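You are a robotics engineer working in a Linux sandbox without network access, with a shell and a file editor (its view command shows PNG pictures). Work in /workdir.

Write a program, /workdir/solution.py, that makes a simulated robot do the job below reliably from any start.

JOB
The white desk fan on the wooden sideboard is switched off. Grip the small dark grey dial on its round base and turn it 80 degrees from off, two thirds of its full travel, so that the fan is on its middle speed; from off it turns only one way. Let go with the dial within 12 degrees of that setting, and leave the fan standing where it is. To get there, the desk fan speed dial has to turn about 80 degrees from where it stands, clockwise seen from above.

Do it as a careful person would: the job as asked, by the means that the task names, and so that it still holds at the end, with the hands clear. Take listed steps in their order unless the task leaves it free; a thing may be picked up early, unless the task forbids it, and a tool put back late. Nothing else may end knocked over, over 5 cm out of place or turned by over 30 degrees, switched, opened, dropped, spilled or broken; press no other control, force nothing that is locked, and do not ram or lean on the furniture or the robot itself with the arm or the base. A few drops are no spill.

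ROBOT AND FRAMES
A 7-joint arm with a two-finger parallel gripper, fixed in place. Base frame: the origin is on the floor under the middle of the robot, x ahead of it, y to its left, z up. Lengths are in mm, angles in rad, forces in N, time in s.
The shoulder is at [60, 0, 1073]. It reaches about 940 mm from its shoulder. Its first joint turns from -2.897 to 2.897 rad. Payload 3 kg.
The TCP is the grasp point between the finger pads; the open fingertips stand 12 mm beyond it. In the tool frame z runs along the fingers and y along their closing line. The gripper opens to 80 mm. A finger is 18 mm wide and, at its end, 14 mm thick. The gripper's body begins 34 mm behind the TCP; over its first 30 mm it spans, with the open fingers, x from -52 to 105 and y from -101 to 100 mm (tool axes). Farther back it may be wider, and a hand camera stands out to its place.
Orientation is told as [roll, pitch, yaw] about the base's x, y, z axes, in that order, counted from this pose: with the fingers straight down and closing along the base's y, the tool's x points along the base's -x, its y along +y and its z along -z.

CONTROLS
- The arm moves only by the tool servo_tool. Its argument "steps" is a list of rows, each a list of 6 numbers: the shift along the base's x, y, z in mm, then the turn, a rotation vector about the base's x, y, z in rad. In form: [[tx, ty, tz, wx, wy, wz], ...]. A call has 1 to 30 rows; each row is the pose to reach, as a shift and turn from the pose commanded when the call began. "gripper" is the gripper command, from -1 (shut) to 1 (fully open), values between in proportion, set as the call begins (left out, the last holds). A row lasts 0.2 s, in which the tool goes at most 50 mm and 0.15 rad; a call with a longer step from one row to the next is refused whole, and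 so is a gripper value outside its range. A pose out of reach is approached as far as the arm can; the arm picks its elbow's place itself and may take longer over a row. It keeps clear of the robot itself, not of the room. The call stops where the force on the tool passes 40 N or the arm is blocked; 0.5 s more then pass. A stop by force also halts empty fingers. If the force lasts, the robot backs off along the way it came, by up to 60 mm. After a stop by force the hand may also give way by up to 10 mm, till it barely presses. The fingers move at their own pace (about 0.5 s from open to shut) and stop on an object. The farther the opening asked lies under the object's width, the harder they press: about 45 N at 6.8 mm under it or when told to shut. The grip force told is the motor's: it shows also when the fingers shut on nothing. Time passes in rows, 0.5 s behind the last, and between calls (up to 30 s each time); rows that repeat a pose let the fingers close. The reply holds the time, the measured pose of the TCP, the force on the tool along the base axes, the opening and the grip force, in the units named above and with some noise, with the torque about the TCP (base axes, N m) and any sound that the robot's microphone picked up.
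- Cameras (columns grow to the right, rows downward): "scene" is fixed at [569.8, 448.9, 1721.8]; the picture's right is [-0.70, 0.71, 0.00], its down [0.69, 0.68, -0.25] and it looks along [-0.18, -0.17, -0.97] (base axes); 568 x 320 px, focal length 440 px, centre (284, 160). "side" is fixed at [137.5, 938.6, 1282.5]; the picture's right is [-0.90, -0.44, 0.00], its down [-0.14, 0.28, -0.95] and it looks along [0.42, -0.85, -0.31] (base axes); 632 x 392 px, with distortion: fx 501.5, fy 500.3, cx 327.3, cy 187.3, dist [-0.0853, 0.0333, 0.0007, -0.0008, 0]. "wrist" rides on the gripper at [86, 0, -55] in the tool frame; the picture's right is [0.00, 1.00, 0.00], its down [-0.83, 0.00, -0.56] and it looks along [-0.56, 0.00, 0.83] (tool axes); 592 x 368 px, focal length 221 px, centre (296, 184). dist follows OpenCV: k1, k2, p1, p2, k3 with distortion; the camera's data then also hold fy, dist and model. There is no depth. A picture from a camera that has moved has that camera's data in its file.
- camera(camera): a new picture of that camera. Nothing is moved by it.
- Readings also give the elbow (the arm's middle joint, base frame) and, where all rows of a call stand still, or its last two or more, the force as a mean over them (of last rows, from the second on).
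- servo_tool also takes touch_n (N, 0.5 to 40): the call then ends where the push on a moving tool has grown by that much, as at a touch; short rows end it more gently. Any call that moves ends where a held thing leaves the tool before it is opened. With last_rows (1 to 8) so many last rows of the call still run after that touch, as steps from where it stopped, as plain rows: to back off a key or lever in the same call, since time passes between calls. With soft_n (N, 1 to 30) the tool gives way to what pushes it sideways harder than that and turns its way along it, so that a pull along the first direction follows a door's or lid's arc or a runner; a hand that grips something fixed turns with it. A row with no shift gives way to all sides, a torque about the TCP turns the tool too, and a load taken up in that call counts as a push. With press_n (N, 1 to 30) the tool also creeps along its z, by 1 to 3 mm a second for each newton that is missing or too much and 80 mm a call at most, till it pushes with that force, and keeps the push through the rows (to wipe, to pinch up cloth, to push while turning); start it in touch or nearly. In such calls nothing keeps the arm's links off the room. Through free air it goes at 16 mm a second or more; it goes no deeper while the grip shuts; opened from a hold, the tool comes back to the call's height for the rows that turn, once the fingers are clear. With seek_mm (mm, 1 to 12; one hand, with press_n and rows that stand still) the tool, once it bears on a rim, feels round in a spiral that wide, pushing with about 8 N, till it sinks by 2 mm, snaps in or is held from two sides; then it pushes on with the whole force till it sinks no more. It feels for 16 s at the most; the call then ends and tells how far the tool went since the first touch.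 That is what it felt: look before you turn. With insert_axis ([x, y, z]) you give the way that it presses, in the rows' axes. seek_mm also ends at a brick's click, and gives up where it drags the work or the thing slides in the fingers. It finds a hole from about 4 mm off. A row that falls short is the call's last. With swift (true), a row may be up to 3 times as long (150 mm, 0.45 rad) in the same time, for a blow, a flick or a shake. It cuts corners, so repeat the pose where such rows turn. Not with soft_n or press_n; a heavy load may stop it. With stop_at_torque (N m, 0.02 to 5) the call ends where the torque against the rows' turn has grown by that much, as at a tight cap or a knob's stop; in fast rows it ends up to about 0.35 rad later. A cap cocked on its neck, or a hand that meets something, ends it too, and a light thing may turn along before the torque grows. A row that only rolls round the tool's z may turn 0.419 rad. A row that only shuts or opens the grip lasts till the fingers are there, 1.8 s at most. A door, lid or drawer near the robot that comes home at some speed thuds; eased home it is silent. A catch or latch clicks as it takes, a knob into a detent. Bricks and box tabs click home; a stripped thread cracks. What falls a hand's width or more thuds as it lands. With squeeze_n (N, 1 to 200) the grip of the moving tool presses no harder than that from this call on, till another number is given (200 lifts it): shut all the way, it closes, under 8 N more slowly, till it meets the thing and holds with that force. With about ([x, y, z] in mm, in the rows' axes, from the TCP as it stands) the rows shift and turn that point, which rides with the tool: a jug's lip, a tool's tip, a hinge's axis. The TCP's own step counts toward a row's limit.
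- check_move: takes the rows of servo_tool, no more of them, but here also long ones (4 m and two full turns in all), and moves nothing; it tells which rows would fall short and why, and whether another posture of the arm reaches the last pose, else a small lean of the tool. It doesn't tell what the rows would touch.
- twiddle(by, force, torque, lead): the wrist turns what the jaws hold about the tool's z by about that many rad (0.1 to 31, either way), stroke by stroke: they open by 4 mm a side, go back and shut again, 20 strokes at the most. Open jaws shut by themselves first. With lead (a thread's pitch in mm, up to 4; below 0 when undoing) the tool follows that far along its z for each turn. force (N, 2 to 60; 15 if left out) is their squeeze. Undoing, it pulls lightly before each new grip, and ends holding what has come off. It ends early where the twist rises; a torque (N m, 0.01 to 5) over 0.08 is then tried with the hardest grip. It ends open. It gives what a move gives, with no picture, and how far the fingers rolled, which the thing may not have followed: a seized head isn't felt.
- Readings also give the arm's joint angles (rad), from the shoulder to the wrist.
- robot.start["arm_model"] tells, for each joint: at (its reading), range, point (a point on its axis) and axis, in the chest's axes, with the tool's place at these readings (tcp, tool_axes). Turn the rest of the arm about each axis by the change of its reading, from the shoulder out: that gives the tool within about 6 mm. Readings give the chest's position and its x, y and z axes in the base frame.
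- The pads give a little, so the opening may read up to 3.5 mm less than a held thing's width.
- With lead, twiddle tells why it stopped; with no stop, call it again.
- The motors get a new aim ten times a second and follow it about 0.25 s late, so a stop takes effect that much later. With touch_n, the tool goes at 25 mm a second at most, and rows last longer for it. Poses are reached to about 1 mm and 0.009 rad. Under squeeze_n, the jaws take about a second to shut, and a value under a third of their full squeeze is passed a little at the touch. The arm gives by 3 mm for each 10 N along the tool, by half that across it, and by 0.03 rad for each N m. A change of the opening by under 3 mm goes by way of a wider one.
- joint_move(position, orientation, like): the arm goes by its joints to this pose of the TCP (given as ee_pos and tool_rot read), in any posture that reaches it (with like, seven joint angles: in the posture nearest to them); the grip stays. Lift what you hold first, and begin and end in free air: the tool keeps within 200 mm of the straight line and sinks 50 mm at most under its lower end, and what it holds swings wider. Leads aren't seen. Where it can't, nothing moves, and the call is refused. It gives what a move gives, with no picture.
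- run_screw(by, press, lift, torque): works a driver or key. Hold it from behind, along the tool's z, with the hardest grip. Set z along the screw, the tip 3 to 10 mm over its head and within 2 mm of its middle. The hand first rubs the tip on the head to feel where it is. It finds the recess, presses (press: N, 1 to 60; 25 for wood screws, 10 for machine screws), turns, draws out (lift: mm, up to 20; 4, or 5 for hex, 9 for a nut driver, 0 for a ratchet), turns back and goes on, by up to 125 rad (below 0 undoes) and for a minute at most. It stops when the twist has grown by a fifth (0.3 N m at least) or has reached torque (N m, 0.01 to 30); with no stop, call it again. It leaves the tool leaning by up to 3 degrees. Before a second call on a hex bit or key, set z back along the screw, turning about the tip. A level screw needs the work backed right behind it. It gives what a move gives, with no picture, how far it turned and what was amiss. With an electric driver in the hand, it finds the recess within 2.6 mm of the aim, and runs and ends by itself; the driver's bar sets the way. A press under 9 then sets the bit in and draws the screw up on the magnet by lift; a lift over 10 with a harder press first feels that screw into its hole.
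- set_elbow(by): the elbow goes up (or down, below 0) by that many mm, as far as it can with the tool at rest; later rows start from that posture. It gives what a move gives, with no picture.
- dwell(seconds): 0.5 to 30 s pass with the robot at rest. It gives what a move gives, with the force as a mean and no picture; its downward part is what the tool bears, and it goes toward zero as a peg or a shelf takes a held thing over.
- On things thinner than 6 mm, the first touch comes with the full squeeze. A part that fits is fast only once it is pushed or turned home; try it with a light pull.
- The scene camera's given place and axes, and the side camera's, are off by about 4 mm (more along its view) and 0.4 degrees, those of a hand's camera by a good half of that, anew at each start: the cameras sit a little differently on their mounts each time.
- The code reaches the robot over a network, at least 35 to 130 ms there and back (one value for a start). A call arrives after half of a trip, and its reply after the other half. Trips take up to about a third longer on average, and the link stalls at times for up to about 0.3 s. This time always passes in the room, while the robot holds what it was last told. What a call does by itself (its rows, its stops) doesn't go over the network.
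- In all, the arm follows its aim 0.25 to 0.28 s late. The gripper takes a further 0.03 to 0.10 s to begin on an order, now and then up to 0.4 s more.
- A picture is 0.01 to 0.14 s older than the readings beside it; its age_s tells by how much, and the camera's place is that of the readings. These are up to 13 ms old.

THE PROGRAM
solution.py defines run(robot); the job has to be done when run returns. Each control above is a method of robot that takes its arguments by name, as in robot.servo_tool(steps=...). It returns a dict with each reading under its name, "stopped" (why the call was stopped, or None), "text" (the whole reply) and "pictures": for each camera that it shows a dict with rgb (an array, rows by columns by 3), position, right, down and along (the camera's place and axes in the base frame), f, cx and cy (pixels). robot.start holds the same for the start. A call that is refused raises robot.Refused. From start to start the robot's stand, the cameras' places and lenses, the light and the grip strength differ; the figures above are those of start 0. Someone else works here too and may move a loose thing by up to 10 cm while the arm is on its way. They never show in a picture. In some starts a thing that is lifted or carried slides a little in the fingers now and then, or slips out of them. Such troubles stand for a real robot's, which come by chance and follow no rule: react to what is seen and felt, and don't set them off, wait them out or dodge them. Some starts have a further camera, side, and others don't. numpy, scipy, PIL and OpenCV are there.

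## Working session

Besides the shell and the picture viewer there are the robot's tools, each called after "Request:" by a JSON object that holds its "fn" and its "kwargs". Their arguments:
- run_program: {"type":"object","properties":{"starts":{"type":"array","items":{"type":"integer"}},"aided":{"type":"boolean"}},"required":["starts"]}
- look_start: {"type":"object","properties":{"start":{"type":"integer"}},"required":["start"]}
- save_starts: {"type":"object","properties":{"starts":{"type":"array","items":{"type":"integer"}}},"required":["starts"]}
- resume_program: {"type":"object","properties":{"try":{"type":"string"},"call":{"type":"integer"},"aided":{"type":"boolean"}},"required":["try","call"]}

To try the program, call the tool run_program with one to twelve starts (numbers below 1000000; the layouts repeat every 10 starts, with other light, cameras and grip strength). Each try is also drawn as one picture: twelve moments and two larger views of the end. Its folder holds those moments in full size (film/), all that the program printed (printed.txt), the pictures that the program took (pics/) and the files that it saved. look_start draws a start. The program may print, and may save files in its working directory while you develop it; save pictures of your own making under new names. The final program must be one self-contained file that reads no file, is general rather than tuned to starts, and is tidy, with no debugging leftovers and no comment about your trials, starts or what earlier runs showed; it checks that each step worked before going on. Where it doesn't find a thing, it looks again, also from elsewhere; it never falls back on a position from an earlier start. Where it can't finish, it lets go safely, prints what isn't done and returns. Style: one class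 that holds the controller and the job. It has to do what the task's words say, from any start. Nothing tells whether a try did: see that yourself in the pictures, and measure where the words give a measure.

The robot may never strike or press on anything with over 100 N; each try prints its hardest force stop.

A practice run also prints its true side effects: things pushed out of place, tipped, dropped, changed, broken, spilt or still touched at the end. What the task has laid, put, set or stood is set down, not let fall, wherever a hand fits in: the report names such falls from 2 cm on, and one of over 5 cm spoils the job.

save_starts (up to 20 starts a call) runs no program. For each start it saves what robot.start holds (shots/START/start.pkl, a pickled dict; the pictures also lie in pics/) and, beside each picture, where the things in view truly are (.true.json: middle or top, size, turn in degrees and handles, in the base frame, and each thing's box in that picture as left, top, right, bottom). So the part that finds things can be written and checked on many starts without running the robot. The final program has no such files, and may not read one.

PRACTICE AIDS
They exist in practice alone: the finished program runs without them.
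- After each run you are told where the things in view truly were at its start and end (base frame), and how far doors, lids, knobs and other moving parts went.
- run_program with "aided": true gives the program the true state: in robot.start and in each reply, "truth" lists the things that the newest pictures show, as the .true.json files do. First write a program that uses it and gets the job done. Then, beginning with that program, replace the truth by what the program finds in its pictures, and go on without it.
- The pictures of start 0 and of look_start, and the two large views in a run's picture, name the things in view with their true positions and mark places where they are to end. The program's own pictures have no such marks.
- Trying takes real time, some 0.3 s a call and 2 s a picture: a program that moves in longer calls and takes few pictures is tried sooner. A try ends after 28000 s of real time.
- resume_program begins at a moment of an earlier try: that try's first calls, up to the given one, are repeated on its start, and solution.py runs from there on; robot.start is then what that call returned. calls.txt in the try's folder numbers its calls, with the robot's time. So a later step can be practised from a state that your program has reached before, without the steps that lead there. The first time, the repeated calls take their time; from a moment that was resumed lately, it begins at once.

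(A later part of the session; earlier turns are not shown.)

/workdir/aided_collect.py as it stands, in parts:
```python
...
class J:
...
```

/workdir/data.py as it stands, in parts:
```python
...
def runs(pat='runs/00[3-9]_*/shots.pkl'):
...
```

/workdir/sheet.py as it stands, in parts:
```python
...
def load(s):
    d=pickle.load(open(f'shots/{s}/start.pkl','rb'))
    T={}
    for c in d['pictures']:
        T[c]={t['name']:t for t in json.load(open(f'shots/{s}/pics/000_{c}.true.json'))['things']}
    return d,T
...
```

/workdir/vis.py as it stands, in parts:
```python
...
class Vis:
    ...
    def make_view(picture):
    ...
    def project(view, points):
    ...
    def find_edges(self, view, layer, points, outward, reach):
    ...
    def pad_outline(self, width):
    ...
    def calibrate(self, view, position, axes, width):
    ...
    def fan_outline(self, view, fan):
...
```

```bash
cd /workdir && ls && cat vis.py && cat t7.py data.py sheet.py geo.py mont.py
```

```text
aided_collect.py
arm.py
crop.py
data.py
geo.py
mont.py
pics
runs
sheet.py
shots
solution.py
start0
t1.py
t2.py
t3.py
t4.py
t5.py
t6.py
t7.py
vis.py
import cv2
import numpy as np
from scipy.ndimage import gaussian_filter1d, map_coordinates
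from scipy.optimize import least_squares
from scipy.spatial.transform import Rotation

UP = np.array([0.0, 0.0, 1.0])


class Vis:
    BASE_RADIUS, BASE_ROUNDING, BASE_DROP, BASE_BEHIND = 105.0, 5.0, 31.0, 70.0
    DIAL_RADIUS, DIAL_TAPER, DIAL_HEIGHT = 16.0, 0.05, 13.0
    MARK_HEIGHT, MARK_FROM, MARK_TO = 23.0, 7.0, 13.5
    PAD_HALF, PAD_TIP, PAD_HEEL, PAD_THICK, PAD_THICK2, PAD_IN = 8.8, 10.5, -5.5, 10.5, 9.5, 0.0
    PAD_X = 0.0

    @staticmethod
    def level(angle):
        angle = np.asarray(angle, float)
        return np.stack([np.cos(angle), np.sin(angle), np.zeros_like(angle)], -1)

    @staticmethod
    def make_view(picture):
        rgb = cv2.GaussianBlur(np.asarray(picture["rgb"], np.float32), (0, 0), 0.6)
        red, blue = rgb[..., 0], rgb[..., 2]
        view = {key: np.asarray(picture[key], float) for key in ("position", "right", "down", "along")}
        view.update(f=np.array([picture["f"], picture.get("fy") or picture["f"]], float),
                    centre=np.array([picture["cx"], picture["cy"]], float) - 0.5,
                    dist=picture.get("dist"),
                    grey=rgb.mean(axis=2),
                    colour=np.abs((red - blue) / (red + blue + 10) - 0.03))
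        return view

    @staticmethod
    def project(view, points):
        rays = points - view["position"]
        depth = np.maximum(rays @ view["along"], 1e-3)
        x, y = rays @ view["right"] / depth, rays @ view["down"] / depth
        if view["dist"] is not None:
            k1, k2, p1, p2, k3 = view["dist"]
            r2 = np.minimum(x * x + y * y, 3.0)
            gain = 1 + r2 * (k1 + r2 * (k2 + r2 * k3))
            x, y = (x * gain + 2 * p1 * x * y + p2 * (r2 + 2 * x * x),
                    y * gain + 2 * p2 * x * y + p1 * (r2 + 2 * y * y))
        return np.stack([x, y], -1) * view["f"] + view["centre"]

    @staticmethod
    def sample(image, pixels):
        return map_coordinates(image, [pixels[..., 1], pixels[..., 0]], order=1, cval=np.nan)

    def find_edges(self, view, layer, points, outward, reach):
        pixels = self.project(view, points)
        normals = self.project(view, points + outward) - pixels
        normals /= np.linalg.norm(normals, axis=1, keepdims=True)
        steps = np.arange(-reach - 3, reach + 3.01, 0.25)
        profiles = self.sample(view[layer], pixels[:, None] + normals[:, None] * steps[:, None])
        rise = np.nan_to_num(gaussian_filter1d(profiles, 3, axis=1, order=1, mode="nearest"))[:, 12:-12]
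        best = rise.argmax(axis=1)
        rows = np.arange(len(best))
        inner, outer = profiles[rows, best + 2], profiles[rows, best + 22]
        contrast = np.nan_to_num(outer - inner if layer == "colour" else (outer - inner) / (outer + inner + 1))
        seen = (contrast > 0.06) & (best > 0) & (best < rise.shape[1] - 1)
        return pixels + normals * steps[best + 12, None], normals, seen

    def fit_outline(self, view, outline, guess, reaches):
        state = np.array(guess, float)
        for reach in reaches:
            edges = [self.find_edges(view, layer, points, outward, reach) for layer, points, outward in outline(state)]

            def misses(trial):
                return [((self.project(view, part[1]) - pixels) * normals).sum(axis=1)
                        for part, (pixels, normals, _) in zip(outline(trial), edges)]

            seen = np.concatenate([edge[2] for edge in edges])
            start = state
            state = least_squares(lambda trial: np.r_[np.concatenate(misses(trial))[seen], 1e-3 * (trial - start)], start,
                                  loss="cauchy", f_scale=0.2 * reach, x_scale="jac", max_nfev=30).x
        self.dbg = (edges, misses(state))
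        return state, [np.mean(edge[2] & (np.abs(miss) < 1.2)) for edge, miss in zip(edges, misses(state))]

    def pad_outline(self, width):
        half, tip, heel = self.PAD_HALF, self.PAD_TIP, self.PAD_HEEL
        sides = [((half, 1.5, tip), (half, 8.5, tip), (0, 0, 1)),
                 ((half, self.PAD_THICK, tip - 2), (half, self.PAD_THICK, heel + 2), (0.3, 1, 0)),
                 ((half - 3, self.PAD_THICK2, heel), (2 - half, self.PAD_THICK2, heel), (0, 1, -0.6)),
                 ((-half, 1.5, heel), (-half, 7.5, heel), (0, 0, -1)),
                 ((-half, self.PAD_IN, heel + 0.5), (-half, self.PAD_IN, heel + 4), (0, -1, -0.3))]
        points = np.vstack([np.linspace(a, b, 8) for a, b, _ in sides]) + [self.PAD_X, width / 2, 0]
        outward = np.repeat([side[2] for side in sides], 8, axis=0)
        return np.vstack([points, points * [1, -1, 1]]), np.vstack([outward, outward * [1, -1, 1]])

    def calibrate(self, view, position, axes, width):
        points, outward = self.pad_outline(width)
        outline = lambda shift: [("grey", position + (points - shift) @ axes.T, outward @ axes.T)]
        shifts = np.mgrid[-9:10, -9:10, -6:7:2].reshape(3, -1).T
        trials = position + (points - shifts[:, None]) @ axes.T
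        step = 1.2 * outward @ axes.T
        light = np.log(view["grey"] + 5)
        contrast = self.sample(light, self.project(view, trials + step)) - self.sample(light, self.project(view, trials - step))
        guess = shifts[np.clip(np.nan_to_num(contrast), -0.5, 0.7).mean(axis=1).argmax()]
        shift, (share,) = self.fit_outline(view, outline, guess, (4, 2.5))
        return shift, share

    def fan_outline(self, view, fan):
        foot, heading = fan[:3], fan[3]
        middle = foot + self.BASE_BEHIND * self.level(heading) - self.BASE_DROP * UP
        angles = np.linspace(0, 2 * np.pi, 72, endpoint=False)
        radial = self.level(angles)
        rim = middle + self.BASE_RADIUS * radial
        outward = np.cross(self.level(angles + np.pi / 2), view["position"] - rim)
        outward /= np.linalg.norm(outward, axis=1, keepdims=True)
        base = rim + self.BASE_ROUNDING * outward

        eye = view["position"] - foot
        bearing = np.arctan2(eye[1], eye[0])
        span = np.arccos(min(self.DIAL_RADIUS / np.hypot(eye[0], eye[1]), 0.9))
        wall = np.linspace(1, self.DIAL_HEIGHT - 2, 10)
        angles = bearing + span * np.r_[-np.ones(10), np.linspace(-1, 1, 30), np.ones(10)]
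        heights = np.r_[wall, np.zeros(30), wall][:, None]
        radial = self.level(angles)
        dial = foot + (self.DIAL_RADIUS - self.DIAL_TAPER * heights) * radial + heights * UP
        return [("colour", base, outward), ("grey", dial, radial)]

    def base_candidates(self, view):
        cell, ring = 7.0, self.BASE_RADIUS + self.BASE_ROUNDING
        grid = np.stack(np.meshgrid(np.arange(-300, 1150, cell), np.arange(-1050, 1050, cell), indexing="ij"), -1)
        spokes = self.level(np.linspace(0, 2 * np.pi, 24, endpoint=False))[:, :2] / cell
        pad = int(ring / cell) + 4
        colour = cv2.GaussianBlur(view["colour"], (0, 0), 1.0)
        shape = np.array(grid.shape[:2]) - 2 * pad
        best, best_height = np.zeros(shape, np.float32), np.zeros(shape)
        eye = view["position"][2]
        for height in eye - np.exp(np.arange(np.log(90), np.log(max(eye - 400, 100)), 0.035)):
            pixels = self.project(view, np.dstack([grid, np.full(grid.shape[:2], height)]))
            pixels = np.clip(pixels, -100, 10000).astype(np.float32)
            plan = cv2.remap(colour, pixels, None, cv2.INTER_LINEAR, borderValue=np.nan)

            def shifted(offset):
                i, j = pad + np.round(offset).astype(int)
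                return plan[i:i + shape[0], j:j + shape[1]]

            score = np.zeros(shape, np.float32)
            for spoke in spokes:
                score += np.fmax(np.minimum(shifted(spoke * (ring + 11)) - shifted(spoke * (ring - 11)), 0.15), 0)
            best_height[score > best] = height
            best = np.maximum(best, score)
        best /= 0.15 * len(spokes)
        for _ in range(6):
            i, j = np.unravel_index(best.argmax(), best.shape)
            if best[i, j] < 0.35:
                return
            self.coarse = best[i, j]
            yield np.r_[grid[i + pad, j + pad], best_height[i, j]]
            best[max(i - 4, 0):i + 5, max(j - 4, 0):j + 5] = 0

    def place_dial(self, view, middle):
        headings = np.radians(np.arange(0, 360, 3.0))
        feet = middle + self.BASE_DROP * UP - self.BASE_BEHIND * self.level(headings)
        ring = self.level(np.linspace(0, 2 * np.pi, 16, endpoint=False))
        light = np.log(view["grey"] + 5)
        inside = self.sample(light, self.project(view, feet[:, None] + 10 * ring + 4 * UP))
        around = self.sample(light, self.project(view, feet[:, None] + 26 * ring))
        best = np.clip(np.nan_to_num(around - inside), -0.3, 0.4).mean(axis=1).argmax()
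        return np.r_[feet[best], headings[best]]

    def find_fan(self, view):
        self.tried = []
        for middle in self.base_candidates(view):
            fan = np.r_[middle + self.BASE_DROP * UP - self.BASE_BEHIND * self.level(0), 0]
            base_only = lambda foot: self.fan_outline(view, np.r_[foot, 0])[:1]
            foot, _ = self.fit_outline(view, base_only, fan[:3], (10, 5))
            fan = self.place_dial(view, middle + foot - fan[:3])
            fan, shares = self.fit_outline(view, lambda trial: self.fan_outline(view, trial), fan, (6, 3, 2))
            self.tried.append((self.coarse, fan, shares))
            if min(shares) > 0.45:
                return fan
        return None

    def read_pointer(self, view, fan):
        angles = np.radians(np.arange(-60, 180, 0.5))
        along, across = self.level(fan[3] - angles), self.level(fan[3] - angles + np.pi / 2)
        line = fan[:3] + self.MARK_HEIGHT * UP + np.linspace(self.MARK_FROM, self.MARK_TO, 8)[:, None, None] * along

        def strip(*offsets):
            return np.mean([self.sample(view["grey"], self.project(view, line + offset * across)) for offset in offsets], axis=(0, 1))

        mark, left, right = strip(-0.7, 0, 0.7), strip(2.2, 2.8), strip(-2.2, -2.8)
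        best = np.nan_to_num(mark / np.maximum(left, right)).argmax()
        near = np.abs(angles - angles[best]) < np.radians(12)
        weights = np.maximum(mark - (left + right) / 2, 0)[near] ** 2
        return np.degrees(np.average(angles[near], weights=weights + 1e-9)), mark[best] / max(left[best], right[best])
from vis import *; from data import *; import time
R0=np.diag([-1.,1,-1])
V=Vis()
def tool(s): return np.array(s['read']['ee_pos']),Rotation.from_euler('xyz',s['read']['tool_rot']).as_matrix()@R0
np.set_printoptions(suppress=True,precision=2,linewidth=200)
if __name__=='__main__':
  for n,S in runs('runs/004_*/shots.pkl').items():
    s=S[1];p,R=tool(s); t=time.time()
    sh,q=V.calibrate(V.make_view(s['pic']),p,R,s['read']['width'])
    print(n,sh,q,'true cam',(s['pic']['position']-p)@R+sh,round(time.time()-t,2))
    for s in S:
        v=V.make_view(s['pic']); p,R=tool(s); v['position']=v['position']+R@sh; t=time.time()
        f=V.find_fan(v)
        if f is None: print('   ',s['tag'],'NONE',V.tried); continue
        a,c=V.read_pointer(v,f)
        print('   ',s['tag'],f[:3]-s['D'],round((np.degrees(f[3])+180)%360-180,1),len(V.tried),np.round(V.tried[-1][0],2),np.array(V.tried[-1][2]),'ptr',round(a-s['now'],1),round(c,2),round(time.time()-t,2))
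import pickle,glob,numpy as np
def runs(pat='runs/00[3-9]_*/shots.pkl'):
    out={}
    for f in sorted(glob.glob(pat)):
        S=[s for s in pickle.load(open(f,'rb')) if s.get('cam')=='wrist']
        for s in S:
            t=[t for t in s['truth'] if 'dial' in t['name']]
            s['D']=np.array(t[0]['pivot']) if t else None; s['now']=t[0]['now'] if t else None
        out[f.split('/')[1]]=S
    return out
import pickle, json, sys, numpy as np, cv2
def load(s):
    d=pickle.load(open(f'shots/{s}/start.pkl','rb'))
    T={}
    for c in d['pictures']:
        T[c]={t['name']:t for t in json.load(open(f'shots/{s}/pics/000_{c}.true.json'))['things']}
    return d,T
if __name__=='__main__':
    for s in range(20):
        d,T=load(s)
        al={}
        for c in T: al.update(T[c])
        print(s,[c for c in T if any('dial' in n for n in T[c])])
        for n,t in al.items(): print('    ',n,t['centre'],t.get('size'),t.get('yaw'),t.get('foot_top_z'),t.get('pivot'),t.get('axis'),t.get('now'))
    for g in range(5):
        rows=[]
        for s in range(g*4,g*4+4):
            d,T=load(s); ims=[]
            for c in ['scene','wrist','side']:
                im=np.zeros((392,632,3),np.uint8)
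                if c in d['pictures']:
                    r=d['pictures'][c]['rgb']; im[:r.shape[0],:r.shape[1]]=r
                cv2.putText(im,f'{s}',(5,25),0,0.8,(255,0,0),2)
                ims.append(im)
            rows.append(np.hstack(ims))
        cv2.imwrite(f'pics/sheet{g}.png',np.vstack(rows)[...,::-1])
import numpy as np, cv2, pickle, json
def proj(c,P):
    P=np.asarray(P,float)-c['position']
    z=P@np.array(c['along']); x=P@np.array(c['right'])/z; y=P@np.array(c['down'])/z
    if c.get('dist') is not None:
        k1,k2,p1,p2,k3=c['dist']; r2=x*x+y*y; g=1+k1*r2+k2*r2**2+k3*r2**3
        x,y=x*g+2*p1*x*y+p2*(r2+2*x*x), y*g+p1*(r2+2*y*y)+2*p2*x*y
    return np.stack([c['f']*x+c['cx'],c.get('fy',c['f'])*y+c['cy']],-1)
def circ(r,z,x=0,n=90):
    a=np.linspace(0,2*np.pi,n); return np.stack([x+r*np.cos(a),r*np.sin(a),z+0*a],-1)
def vcirc(r,x,z=229,n=90):
    a=np.linspace(0,2*np.pi,n); return np.stack([x+0*a,r*np.cos(a),z+r*np.sin(a)],-1)
def overlay(c,curves,box=None,sc=3,col=(255,0,0)):
    im=c['rgb']
    if box is None: box=(0,0,im.shape[1],im.shape[0])
    l,t,r,b=box; im=cv2.copyMakeBorder(im,200,200,200,200,0)[t+200:b+200,l+200:r+200]
    im=cv2.resize(im,None,fx=sc,fy=sc,interpolation=cv2.INTER_CUBIC)
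    for P in curves:
        uv=(proj(c,P)-[l,t])*sc-0.5
        cv2.polylines(im,[np.round(uv*16).astype(np.int32)],False,col,1,cv2.LINE_AA,4)
    return im
import sys,cv2,numpy as np
out,cols,sc=sys.argv[1],int(sys.argv[2]),float(sys.argv[3])
ims=[]
for f in sys.argv[4:]:
    im=cv2.imread(f); im=cv2.resize(im,None,fx=sc,fy=sc,interpolation=cv2.INTER_CUBIC)
    cv2.putText(im,f[-40:],(5,20),0,0.5,(0,0,255),1); ims.append(im)
H=max(i.shape[0] for i in ims);W=max(i.shape[1] for i in ims)
ims=[cv2.copyMakeBorder(i,0,H-i.shape[0],0,W-i.shape[1],0) for i in ims]
while len(ims)%cols: ims.append(ims[0]*0)
cv2.imwrite(out,np.vstack([np.hstack(ims[i:i+cols]) for i in range(0,len(ims),cols)]))
```

```bash
cd /workdir && cat aided_collect.py && ls runs runs/* | head -80
```

```text
import numpy as np, pickle
from scipy.spatial.transform import Rotation as Rot
R0=np.diag([-1.,1,-1])
def ori(tilt,az): return Rot.from_euler('xyz',[0,-np.radians(tilt),np.radians(az)]).as_matrix()@R0
def orif(t,az): return ori(t,az)@np.diag([-1.,-1,1])
class J:
    def __init__(s,robot):
        s.r=robot; s.last=robot.start; s.shots=[]; s.log=[]
        s.p,s.R=s.pose()
    def pose(s):
        return np.array(s.last['ee_pos']),Rot.from_euler('xyz',s.last['tool_rot']).as_matrix()@R0
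    def go(s,p,R,step=35,turn=0.12,hold=2,**kw):
        d=np.array(p)-s.p; w=Rot.from_matrix(R@s.R.T).as_rotvec()
        n=int(max(1,np.ceil(np.linalg.norm(d)/step),np.ceil(np.linalg.norm(w)/turn)))
        rows=[list(np.r_[d,w]*k/n) for k in range(1,n+1)]; rows+= [rows[-1]]*hold
        s.last=s.r.servo_tool(steps=rows,**kw)
        s.p,s.R=np.array(p,float),R
        pp,RR=s.pose()
        ex=[l for l in s.last['text'].split('\n') if l.split(':')[0] not in('time_s','ee_pos','tool_rot','contact_force','mean force','moment','width','grasp_force','joint angles','elbow','chest position','chest axes',"joints allow a turn about the tool's z of")]
        if ex not in ([],['heard: click']): print('go',np.round(p,0),'err',np.round(pp-s.p,1),np.round(Rot.from_matrix(RR@R.T).as_rotvec(),3),s.last['contact_force'],s.last['width'],np.round(s.last['joint angles'],2),ex)
        if s.last['stopped']: s.p,s.R=pp,RR
    def shot(s,tag,c='wrist'):
        r=s.r.camera(camera=c); s.shots.append(dict(tag=tag,cam=c,pic=r['pictures'][c],truth=r.get('truth'),read={k:v for k,v in s.last.items() if k not in('pictures','truth')}))
        for t in r['truth']:
            if 'dial' in t['name']:
                s.D=np.array(t['pivot']); s.log.append((tag,t['pivot'][:2],t['now']))
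    def run(s):
        s.D=np.array([t for t in s.last['truth'] if 'dial' in t['name']][0]['pivot'])
        s.go([min(s.p[0],s.D[0]-250),s.p[1],s.p[2]],ori(0,0))
        s.go(s.D+[-250,0,230],ori(0,90))
        s.go(s.D+[-190,0,130],orif(62,0)); s.shot('stage')
        T=75;up=np.array([0,0,14.])
        R=orif(T,0); s.go(s.D+up-R[:,2]*130,R); s.shot('far')
        for az in (-25,15):
            R=orif(T,az); s.go(s.D+up-R[:,2]*60,R); s.shot('near')
        s.go(s.D+up,R,step=10,gripper=0.4); s.shot('at')
        for k in range(2):
            s.go(s.p,R,gripper=-1,squeeze_n=20,hold=6)
            s.go(s.p,orif(T,-25),turn=0.06);
            s.go(s.p,s.R,gripper=0.4,hold=2)
            s.go(s.p,R); s.shot('at')
        s.go(s.p-s.R[:,2]*60,s.R,step=15); s.shot('near')
        R=orif(T,0); s.go(s.D+up-R[:,2]*130,R,gripper=1)
        s.shots.insert(0,dict(tag='start',start=s.r.start))
        pickle.dump(s.shots,open('shots.pkl','wb'))
def run(robot): J(robot).run()
runs:
002_start13
003_start12
003_start13
003_start5
004_start20
004_start21
004_start22
004_start23
004_start24
004_start25
004_start26
004_start27
004_start28
004_start29
004_start4
004_start8

runs/002_start13:
calls.txt
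film
film.png
pics
printed.txt
shots.pkl
solution.py

runs/003_start12:
calls.txt
film
film.png
pics
printed.txt
shots.pkl
solution.py

runs/003_start13:
calls.txt
film
film.png
pics
printed.txt
shots.pkl
solution.py

runs/003_start5:
calls.txt
film
film.png
pics
printed.txt
shots.pkl
solution.py

runs/004_start20:
calls.txt
film
film.png
pics
printed.txt
shots.pkl
solution.py

runs/004_start21:
calls.txt
film
film.png
pics
printed.txt
shots.pkl
solution.py

runs/004_start22:
calls.txt
film
film.png
pics
printed.txt
shots.pkl
solution.py
```

```bash
cd /workdir && cat > t8.py <<'E'
from vis import *; from data import *
import cv2
R=runs('runs/004_*/shots.pkl')
k=list(R)[:4]
rows=[]
for n in k:
    S=R[n]
    rows.append(np.hstack([S[i]['pic']['rgb'] for i in (0,1,3)]))
cv2.imwrite('pics/v1.png',np.vstack(rows)[...,::-1])
E
python3 t8.py; nproc
```

```text
2
```

View /workdir/pics/v1.png

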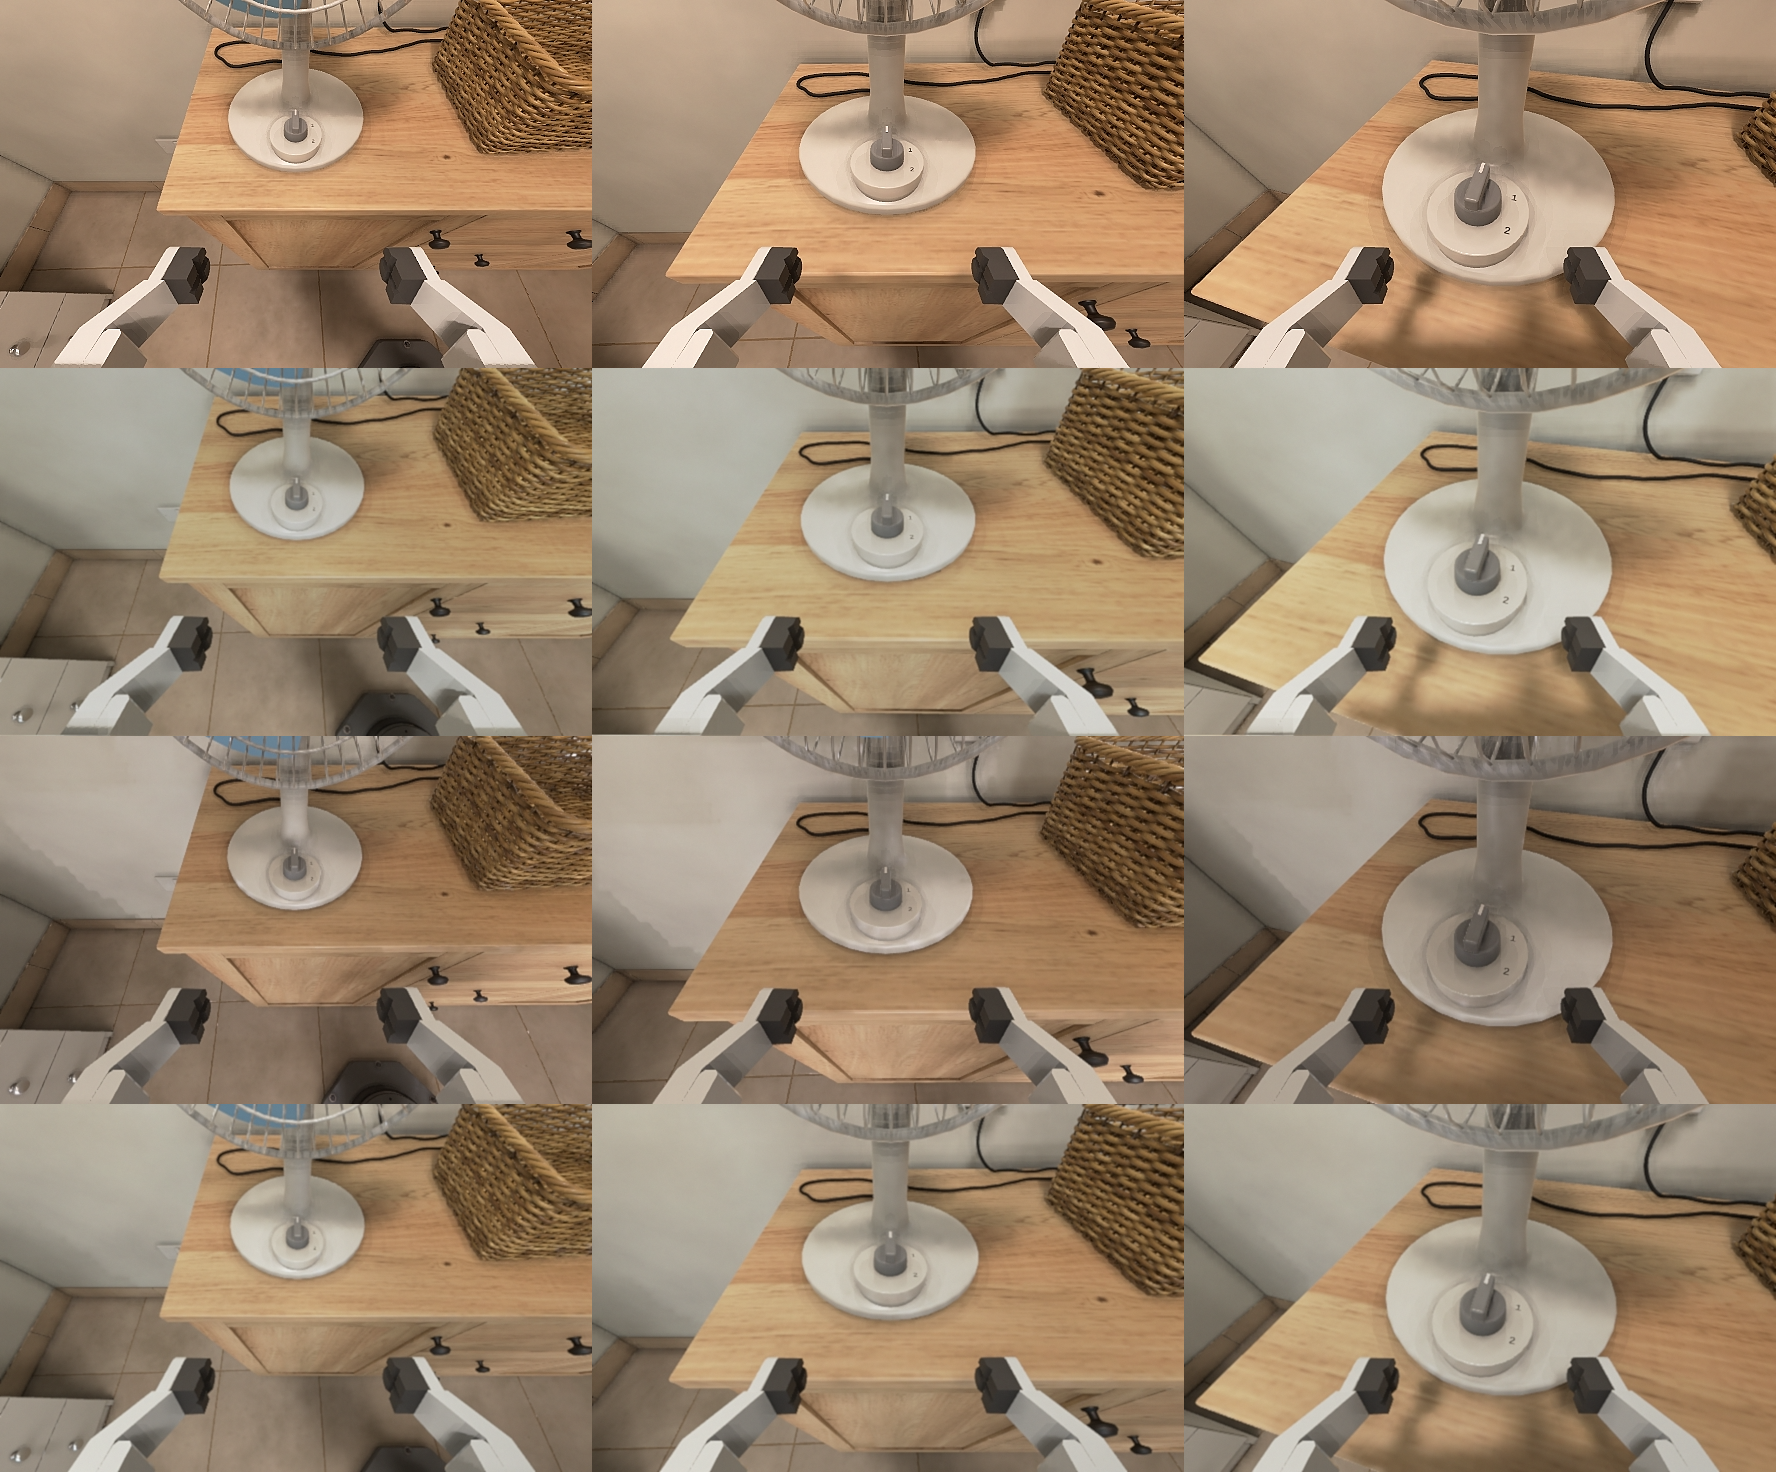

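```bash
cd /workdir && cat > t9.py <<'E'
# bundle: per-run camera error + global model constants
from vis import *; from data import *
from scipy.sparse import lil_matrix
R0=np.diag([-1.,1,-1]); np.set_printoptions(suppress=True,precision=2,linewidth=200)
V=Vis()
def tool(s): return np.array(s['read']['ee_pos']),Rotation.from_euler('xyz',s['read']['tool_rot']).as_matrix()@R0
RS=runs(); names=list(RS)
G=['BASE_RADIUS','BASE_DROP','BASE_BEHIND','DIAL_RADIUS','PAD_HALF','PAD_TIP','PAD_HEEL','PAD_THICK','PAD_THICK2','PAD_IN','PAD_X']
g0=np.array([getattr(V,k) for k in G])
items=[]
cam=np.zeros((len(names),6))
for i,n in enumerate(names):
    S=[s for s in RS[n] if s['tag'] in('stage','far','near')]
    for s in S: s['v']=V.make_view(s['pic']); s['p'],s['R']=tool(s); items.append((i,s))
    s=S[1]; cam[i,:3]=V.calibrate(s['v'],s['p'],s['R'],s['read']['width'])[0]
def view(s,c):
    v=dict(s['v']); v['position']=v['position']+s['R']@c[:3]
    Q=Rotation.from_rotvec(s['R']@np.radians(c[3:])).as_matrix()
    for k in('right','down','along'): v[k]=Q@v[k]
    return v
def parts(s,v):
    P=V.fan_outline(v,np.r_[s['D'],0])
    if s['tag'] in('stage','far'):
        p,o=V.pad_outline(s['read']['width']); P.append(('grey',s['p']+p@s['R'].T,o@s['R'].T))
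    return P
def setg(g):
    for k,x in zip(G,g): setattr(V,k,x)
x=np.r_[g0,cam.ravel()]; ng=len(G)
for reach in(5,3,2):
    setg(x[:ng]); E=[]
    for i,s in items:
        v=view(s,x[ng+6*i:ng+6*i+6]); E.append([V.find_edges(v,l,p,o,reach) for l,p,o in parts(s,v)])
    def res(x,split=False):
        setg(x[:ng]); out=[]
        for (i,s),e in zip(items,E):
            v=view(s,x[ng+6*i:ng+6*i+6])
            r=[((V.project(v,P[1])-px)*nm).sum(1)*sn for P,(px,nm,sn) in zip(parts(s,v),e)]
            out.append(r if split else np.concatenate(r))
        if split: return out
        c=x[ng:].reshape(-1,6)
        return out,np.r_[(c[:,:3]/3*0.15).ravel(),(c[:,3:]/0.25*0.5).ravel(),(x[:ng]-g0)*0.01]
    o,pr=res(x); N=sum(map(len,o))+len(pr); J=lil_matrix((N,len(x)),dtype=int); a=0
    for (i,s),r in zip(items,o): J[a:a+len(r),:ng]=1; J[a:a+len(r),ng+6*i:ng+6*i+6]=1; a+=len(r)
    n=len(names)
    for i in range(n):
        for k in range(3): J[a+3*i+k,ng+6*i+k]=1; J[a+3*n+3*i+k,ng+6*i+3+k]=1
    for k in range(ng): J[a+6*n+k,k]=1
    f=lambda x:(lambda o,pr:np.r_[np.concatenate(o),pr])(*res(x))
    x=least_squares(f,x,jac_sparsity=J,loss='cauchy',f_scale=0.2*reach,x_scale='jac',max_nfev=25).x
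    print(reach,dict(zip(G,np.round(x[:ng],2).tolist())))
c=x[ng:].reshape(-1,6); print(np.c_[c,cam[:,:3]]); print(c.mean(0),c.std(0))
o=res(x,True)
for part in range(3):
    for tag in('stage','far','near'):
        A=[np.where(r[part]==0,np.nan,r[part]) for (i,s),r in zip(items,o) if s['tag']==tag and len(r)>part]
        if A: print(part,tag,np.round(np.nanmedian(A,0),1).tolist())
pickle.dump((names,c,dict(zip(G,x[:ng]))),open('bundle.pkl','wb'))
E
time python3 t9.py 2>&1 | grep -v Warn
```

```text
  if A: print(part,tag,np.round(np.nanmedian(A,0),1).tolist())
5 {'BASE_RADIUS': 104.53, 'BASE_DROP': 30.69, 'BASE_BEHIND': 68.36, 'DIAL_RADIUS': 16.16, 'PAD_HALF': 8.78, 'PAD_TIP': 9.66, 'PAD_HEEL': -5.84, 'PAD_THICK': 10.48, 'PAD_THICK2': 9.44, 'PAD_IN': 0.94, 'PAD_X': -1.02}
3 {'BASE_RADIUS': 104.23, 'BASE_DROP': 30.3, 'BASE_BEHIND': 67.8, 'DIAL_RADIUS': 16.24, 'PAD_HALF': 8.75, 'PAD_TIP': 9.62, 'PAD_HEEL': -5.91, 'PAD_THICK': 10.57, 'PAD_THICK2': 9.42, 'PAD_IN': 0.96, 'PAD_X': -1.05}
2 {'BASE_RADIUS': 103.96, 'BASE_DROP': 29.8, 'BASE_BEHIND': 67.35, 'DIAL_RADIUS': 16.21, 'PAD_HALF': 8.68, 'PAD_TIP': 9.67, 'PAD_HEEL': -5.94, 'PAD_THICK': 10.67, 'PAD_THICK2': 9.42, 'PAD_IN': 0.96, 'PAD_X': -1.02}
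[[ 1.47  1.96 -3.17  0.   -0.41  0.15  1.96  1.69 -3.21]
 [-0.93  3.64  0.42  0.   -0.6  -0.03 -0.75  3.73 -0.12]
 [ 0.35  1.6  -1.35 -0.17  0.01 -0.17  1.36  2.02 -0.78]
 [-0.32  1.94  0.65 -0.   -0.29  0.12  0.33  1.71  0.79]
 [ 2.79  1.79 -0.98  0.15 -0.18  0.16  3.51  1.26 -0.8 ]
 [ 3.31  2.18  0.27 -0.22 -0.21  0.12  3.67  2.14  0.55]
 [ 3.03 -2.74  0.5  -0.17 -0.08  0.    3.46 -2.6   0.81]
 [ 0.38 -0.93 -2.6   0.13 -0.13 -0.    1.23 -1.06 -2.33]
 [ 3.23  0.32 -8.07 -0.24 -0.54 -0.06  3.63  0.64 -8.12]
 [ 1.45 -0.65 -2.03 -0.06 -0.45  0.06  2.12 -0.75 -2.51]
 [ 2.51 -0.02 -1.84 -0.01 -0.28  0.03  2.96 -0.31 -2.02]
 [ 1.63 -3.28 -2.34 -0.19 -0.74 -0.04  1.88 -3.07 -3.15]
 [ 0.99 -0.1  -3.22  0.03 -0.43 -0.07  1.31 -0.02 -3.44]
 [ 0.08  1.08  4.22  0.24  0.02  0.09  1.22  0.72  4.75]
 [-3.92 -1.61  0.97  0.09 -0.44 -0.25 -3.62 -1.24  0.78]]
[ 1.07  0.35 -1.24 -0.03 -0.32  0.01] [1.86 1.88 2.64 0.14 0.22 0.11]
0 stage [nan, nan, nan, 0.5, 0.4, 0.5, 0.3, 0.4, 0.5, 0.5, 0.7, 0.7, 0.7, 0.9, 0.9, 0.7, 0.7, 0.9, 0.9, 1.1, 1.1, 1.2, 1.0, 1.2, 0.9, 0.9, 0.7, 0.4, 0.2, -0.1, -0.5, -0.5, -0.8, -0.6, -0.8, -0.8, -1.1, -0.8, -0.9, -0.7, -0.7, -0.5, -0.5, -0.2, -0.3, 0.2, 0.3, 0.7, 0.9, 1.2, 1.0, 1.2, 0.9, 1.0, 0.7, 0.7, 0.7, 0.8, 0.7, 0.7, 0.5, 0.7, 0.5, 0.5, 0.5, 0.5, 0.5, 0.5, 0.3, 0.3, nan, nan]
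0 far [nan, nan, nan, -0.4, -0.4, -0.1, -0.4, -0.3, -0.4, -0.2, -0.4, -0.2, -0.2, -0.1, -0.0, 0.0, 0.2, 0.3, 0.2, 0.6, 0.8, 1.2, 1.2, 1.5, 1.2, 1.2, 0.9, 0.4, 0.1, -0.1, -0.6, -0.5, -0.9, -0.8, -1.0, -0.9, -1.1, -0.9, -1.1, -0.8, -0.9, -0.4, -0.6, -0.1, -0.1, 0.4, 0.7, 1.2, 1.4, 1.5, 1.2, 1.2, 0.8, 0.5, 0.3, 0.3, 0.2, 0.1, -0.2, -0.2, -0.2, -0.2, -0.4, -0.2, -0.2, -0.2, -0.4, -0.2, -0.4, -0.4, nan, nan]
0 near [nan, -0.9, -0.7, -0.2, -0.4, -0.2, -0.3, -0.2, -0.4, -0.2, -0.4, -0.2, -0.4, -0.2, -0.2, -0.2, -0.3, -0.1, -0.2, 0.2, 0.1, 0.3, 0.1, 0.6, 0.2, 0.8, 0.6, 1.0, 0.6, 0.9, 0.3, 0.3, -0.2, -0.2, -1.0, -0.7, -1.1, -0.4, -0.9, -0.4, -0.7, -0.2, -0.2, 0.3, 0.4, 0.7, 0.4, 0.6, 1.1, 1.1, 0.8, 1.0, 0.5, 0.7, 0.2, 0.3, -0.1, 0.1, -0.1, -0.1, -0.3, -0.2, -0.2, -0.2, -0.3, -0.2, -0.5, -0.2, -0.5, -0.2, -0.4, nan]
1 stage [0.2, 0.2, 0.2, 0.2, 0.2, 0.2, 0.2, 0.2, 0.2, 0.2, 0.2, 0.2, 0.2, -0.0, -0.0, -0.2, -0.2, -0.0, -0.2, -0.2, -0.2, -0.3, -0.3, -0.3, -0.3, -0.3, -0.2, -0.3, -0.2, -0.2, -0.2, -0.2, -0.2, -0.2, -0.2, -0.1, -0.0, 0.0, 0.2, 0.2, 0.2, 0.2, 0.0, -0.0, -0.0, -0.0, -0.0, -0.0, 0.0, 0.2]
1 far [0.2, 0.2, 0.2, 0.2, 0.2, 0.2, 0.2, 0.2, 0.2, 0.2, 0.2, 0.2, 0.2, 0.0, 0.2, 0.2, 0.2, 0.3, 0.3, 0.3, 0.2, 0.3, 0.3, 0.1, 0.2, 0.3, 0.3, 0.3, 0.3, 0.3, 0.3, 0.3, 0.3, 0.3, 0.3, 0.2, 0.2, 0.2, 0.2, 0.2, 0.2, 0.2, 0.2, 0.2, 0.2, 0.2, 0.2, 0.2, 0.2, 0.2]
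1 near [-0.0, -0.1, -0.3, -0.3, -0.3, -0.3, -0.3, -0.0, -0.0, 0.2, -0.0, -0.0, -0.2, -0.0, 0.0, 0.0, 0.0, -0.0, -0.0, -0.2, -0.2, -0.2, -0.2, -0.0, -0.0, -0.0, -0.0, -0.0, -0.0, -0.0, 0.0, 0.0, 0.1, 0.1, 0.0, 0.2, 0.0, -0.0, -0.0, -0.3, -0.2, -0.3, -0.3, -0.3, -0.1, -0.1, -0.0, -0.0, -0.0, -0.0]
2 stage [0.2, 0.2, 0.2, -0.0, -0.0, -0.0, -0.0, -0.0, 0.2, 0.2, 0.2, 0.0, 0.0, 0.1, 0.0, 0.0, 0.0, 0.0, 0.0, 0.0, 0.0, 0.0, 0.0, 0.0, 0.2, 0.0, 0.0, 0.0, -0.1, -0.2, -0.2, -0.3, -0.2, -0.2, -0.1, -0.1, -0.1, -0.1, 0.0, -0.1, 0.2, 0.2, 0.2, 0.1, -0.0, -0.1, -0.3, -0.3, 0.1, 0.0, 0.0, -0.1, -0.1, -0.2, -0.2, -0.1, 0.1, 0.1, 0.0, 0.0, 0.0, 0.0, -0.1, -0.1, 0.3, 0.1, 0.1, 0.1, -0.1, 0.1, -0.1, -0.1, -0.0, -0.0, 0.0, 0.0, 0.0, 0.0, 0.0, 0.0]
2 far [-0.0, -0.2, -0.2, -0.2, -0.2, -0.3, -0.3, -0.4, 0.0, 0.0, -0.0, -0.1, -0.2, -0.2, -0.2, -0.3, 0.0, -0.0, 0.1, -0.0, 0.0, -0.0, 0.1, 0.0, 0.2, 0.2, 0.1, 0.1, 0.0, 0.0, 0.0, -0.0, 0.2, 0.2, 0.1, 0.1, 0.0, 0.0, 0.0, 0.0, 0.4, 0.2, 0.2, 0.2, -0.1, -0.1, -0.1, -0.3, 0.3, 0.1, 0.1, 0.1, 0.1, -0.1, -0.1, 0.1, 0.0, 0.0, 0.0, 0.0, 0.0, -0.1, -0.1, -0.1, 0.3, 0.2, 0.1, 0.1, 0.1, -0.1, 0.0, -0.2, 0.0, 0.0, 0.0, 0.0, 0.0, 0.0, 0.0, -0.0]
real	0m54.485s
user	0m58.573s
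sys	0m2.195s
```

```bash
cd /workdir && cat > t10.py <<'E'
from vis import *; from data import *; from geo import *
R0=np.diag([-1.,1,-1])
V=Vis()
def tool(s): return np.array(s['read']['ee_pos']),Rotation.from_euler('xyz',s['read']['tool_rot']).as_matrix()@R0
names,C,g=pickle.load(open('bundle.pkl','rb'))
RS=runs()
def view(s,c):
    v=V.make_view(s['pic']); p,R=tool(s); v['position']=v['position']+R@c[:3]
    Q=Rotation.from_rotvec(R@np.radians(c[3:])).as_matrix()
    for k in('right','down','along'): v[k]=Q@v[k]
    return v
if __name__=='__main__':
    rows=[]
    for i in (3,4,6):
        S=RS[names[i]]; r=[]
        for j in (2,3,7):
            s=S[j]; v=view(s,C[i]); u=V.project(v,s['D']).astype(int)
            im=s['pic']['rgb'][u[1]-55:u[1]+35,u[0]-45:u[0]+45]
            r.append(cv2.resize(im,None,fx=5,fy=5,interpolation=cv2.INTER_CUBIC))
        rows.append(np.hstack(r))
    cv2.imwrite('pics/v2.png',np.vstack(rows)[...,::-1])
E
python3 t10.py
```

```text
(no output)
```

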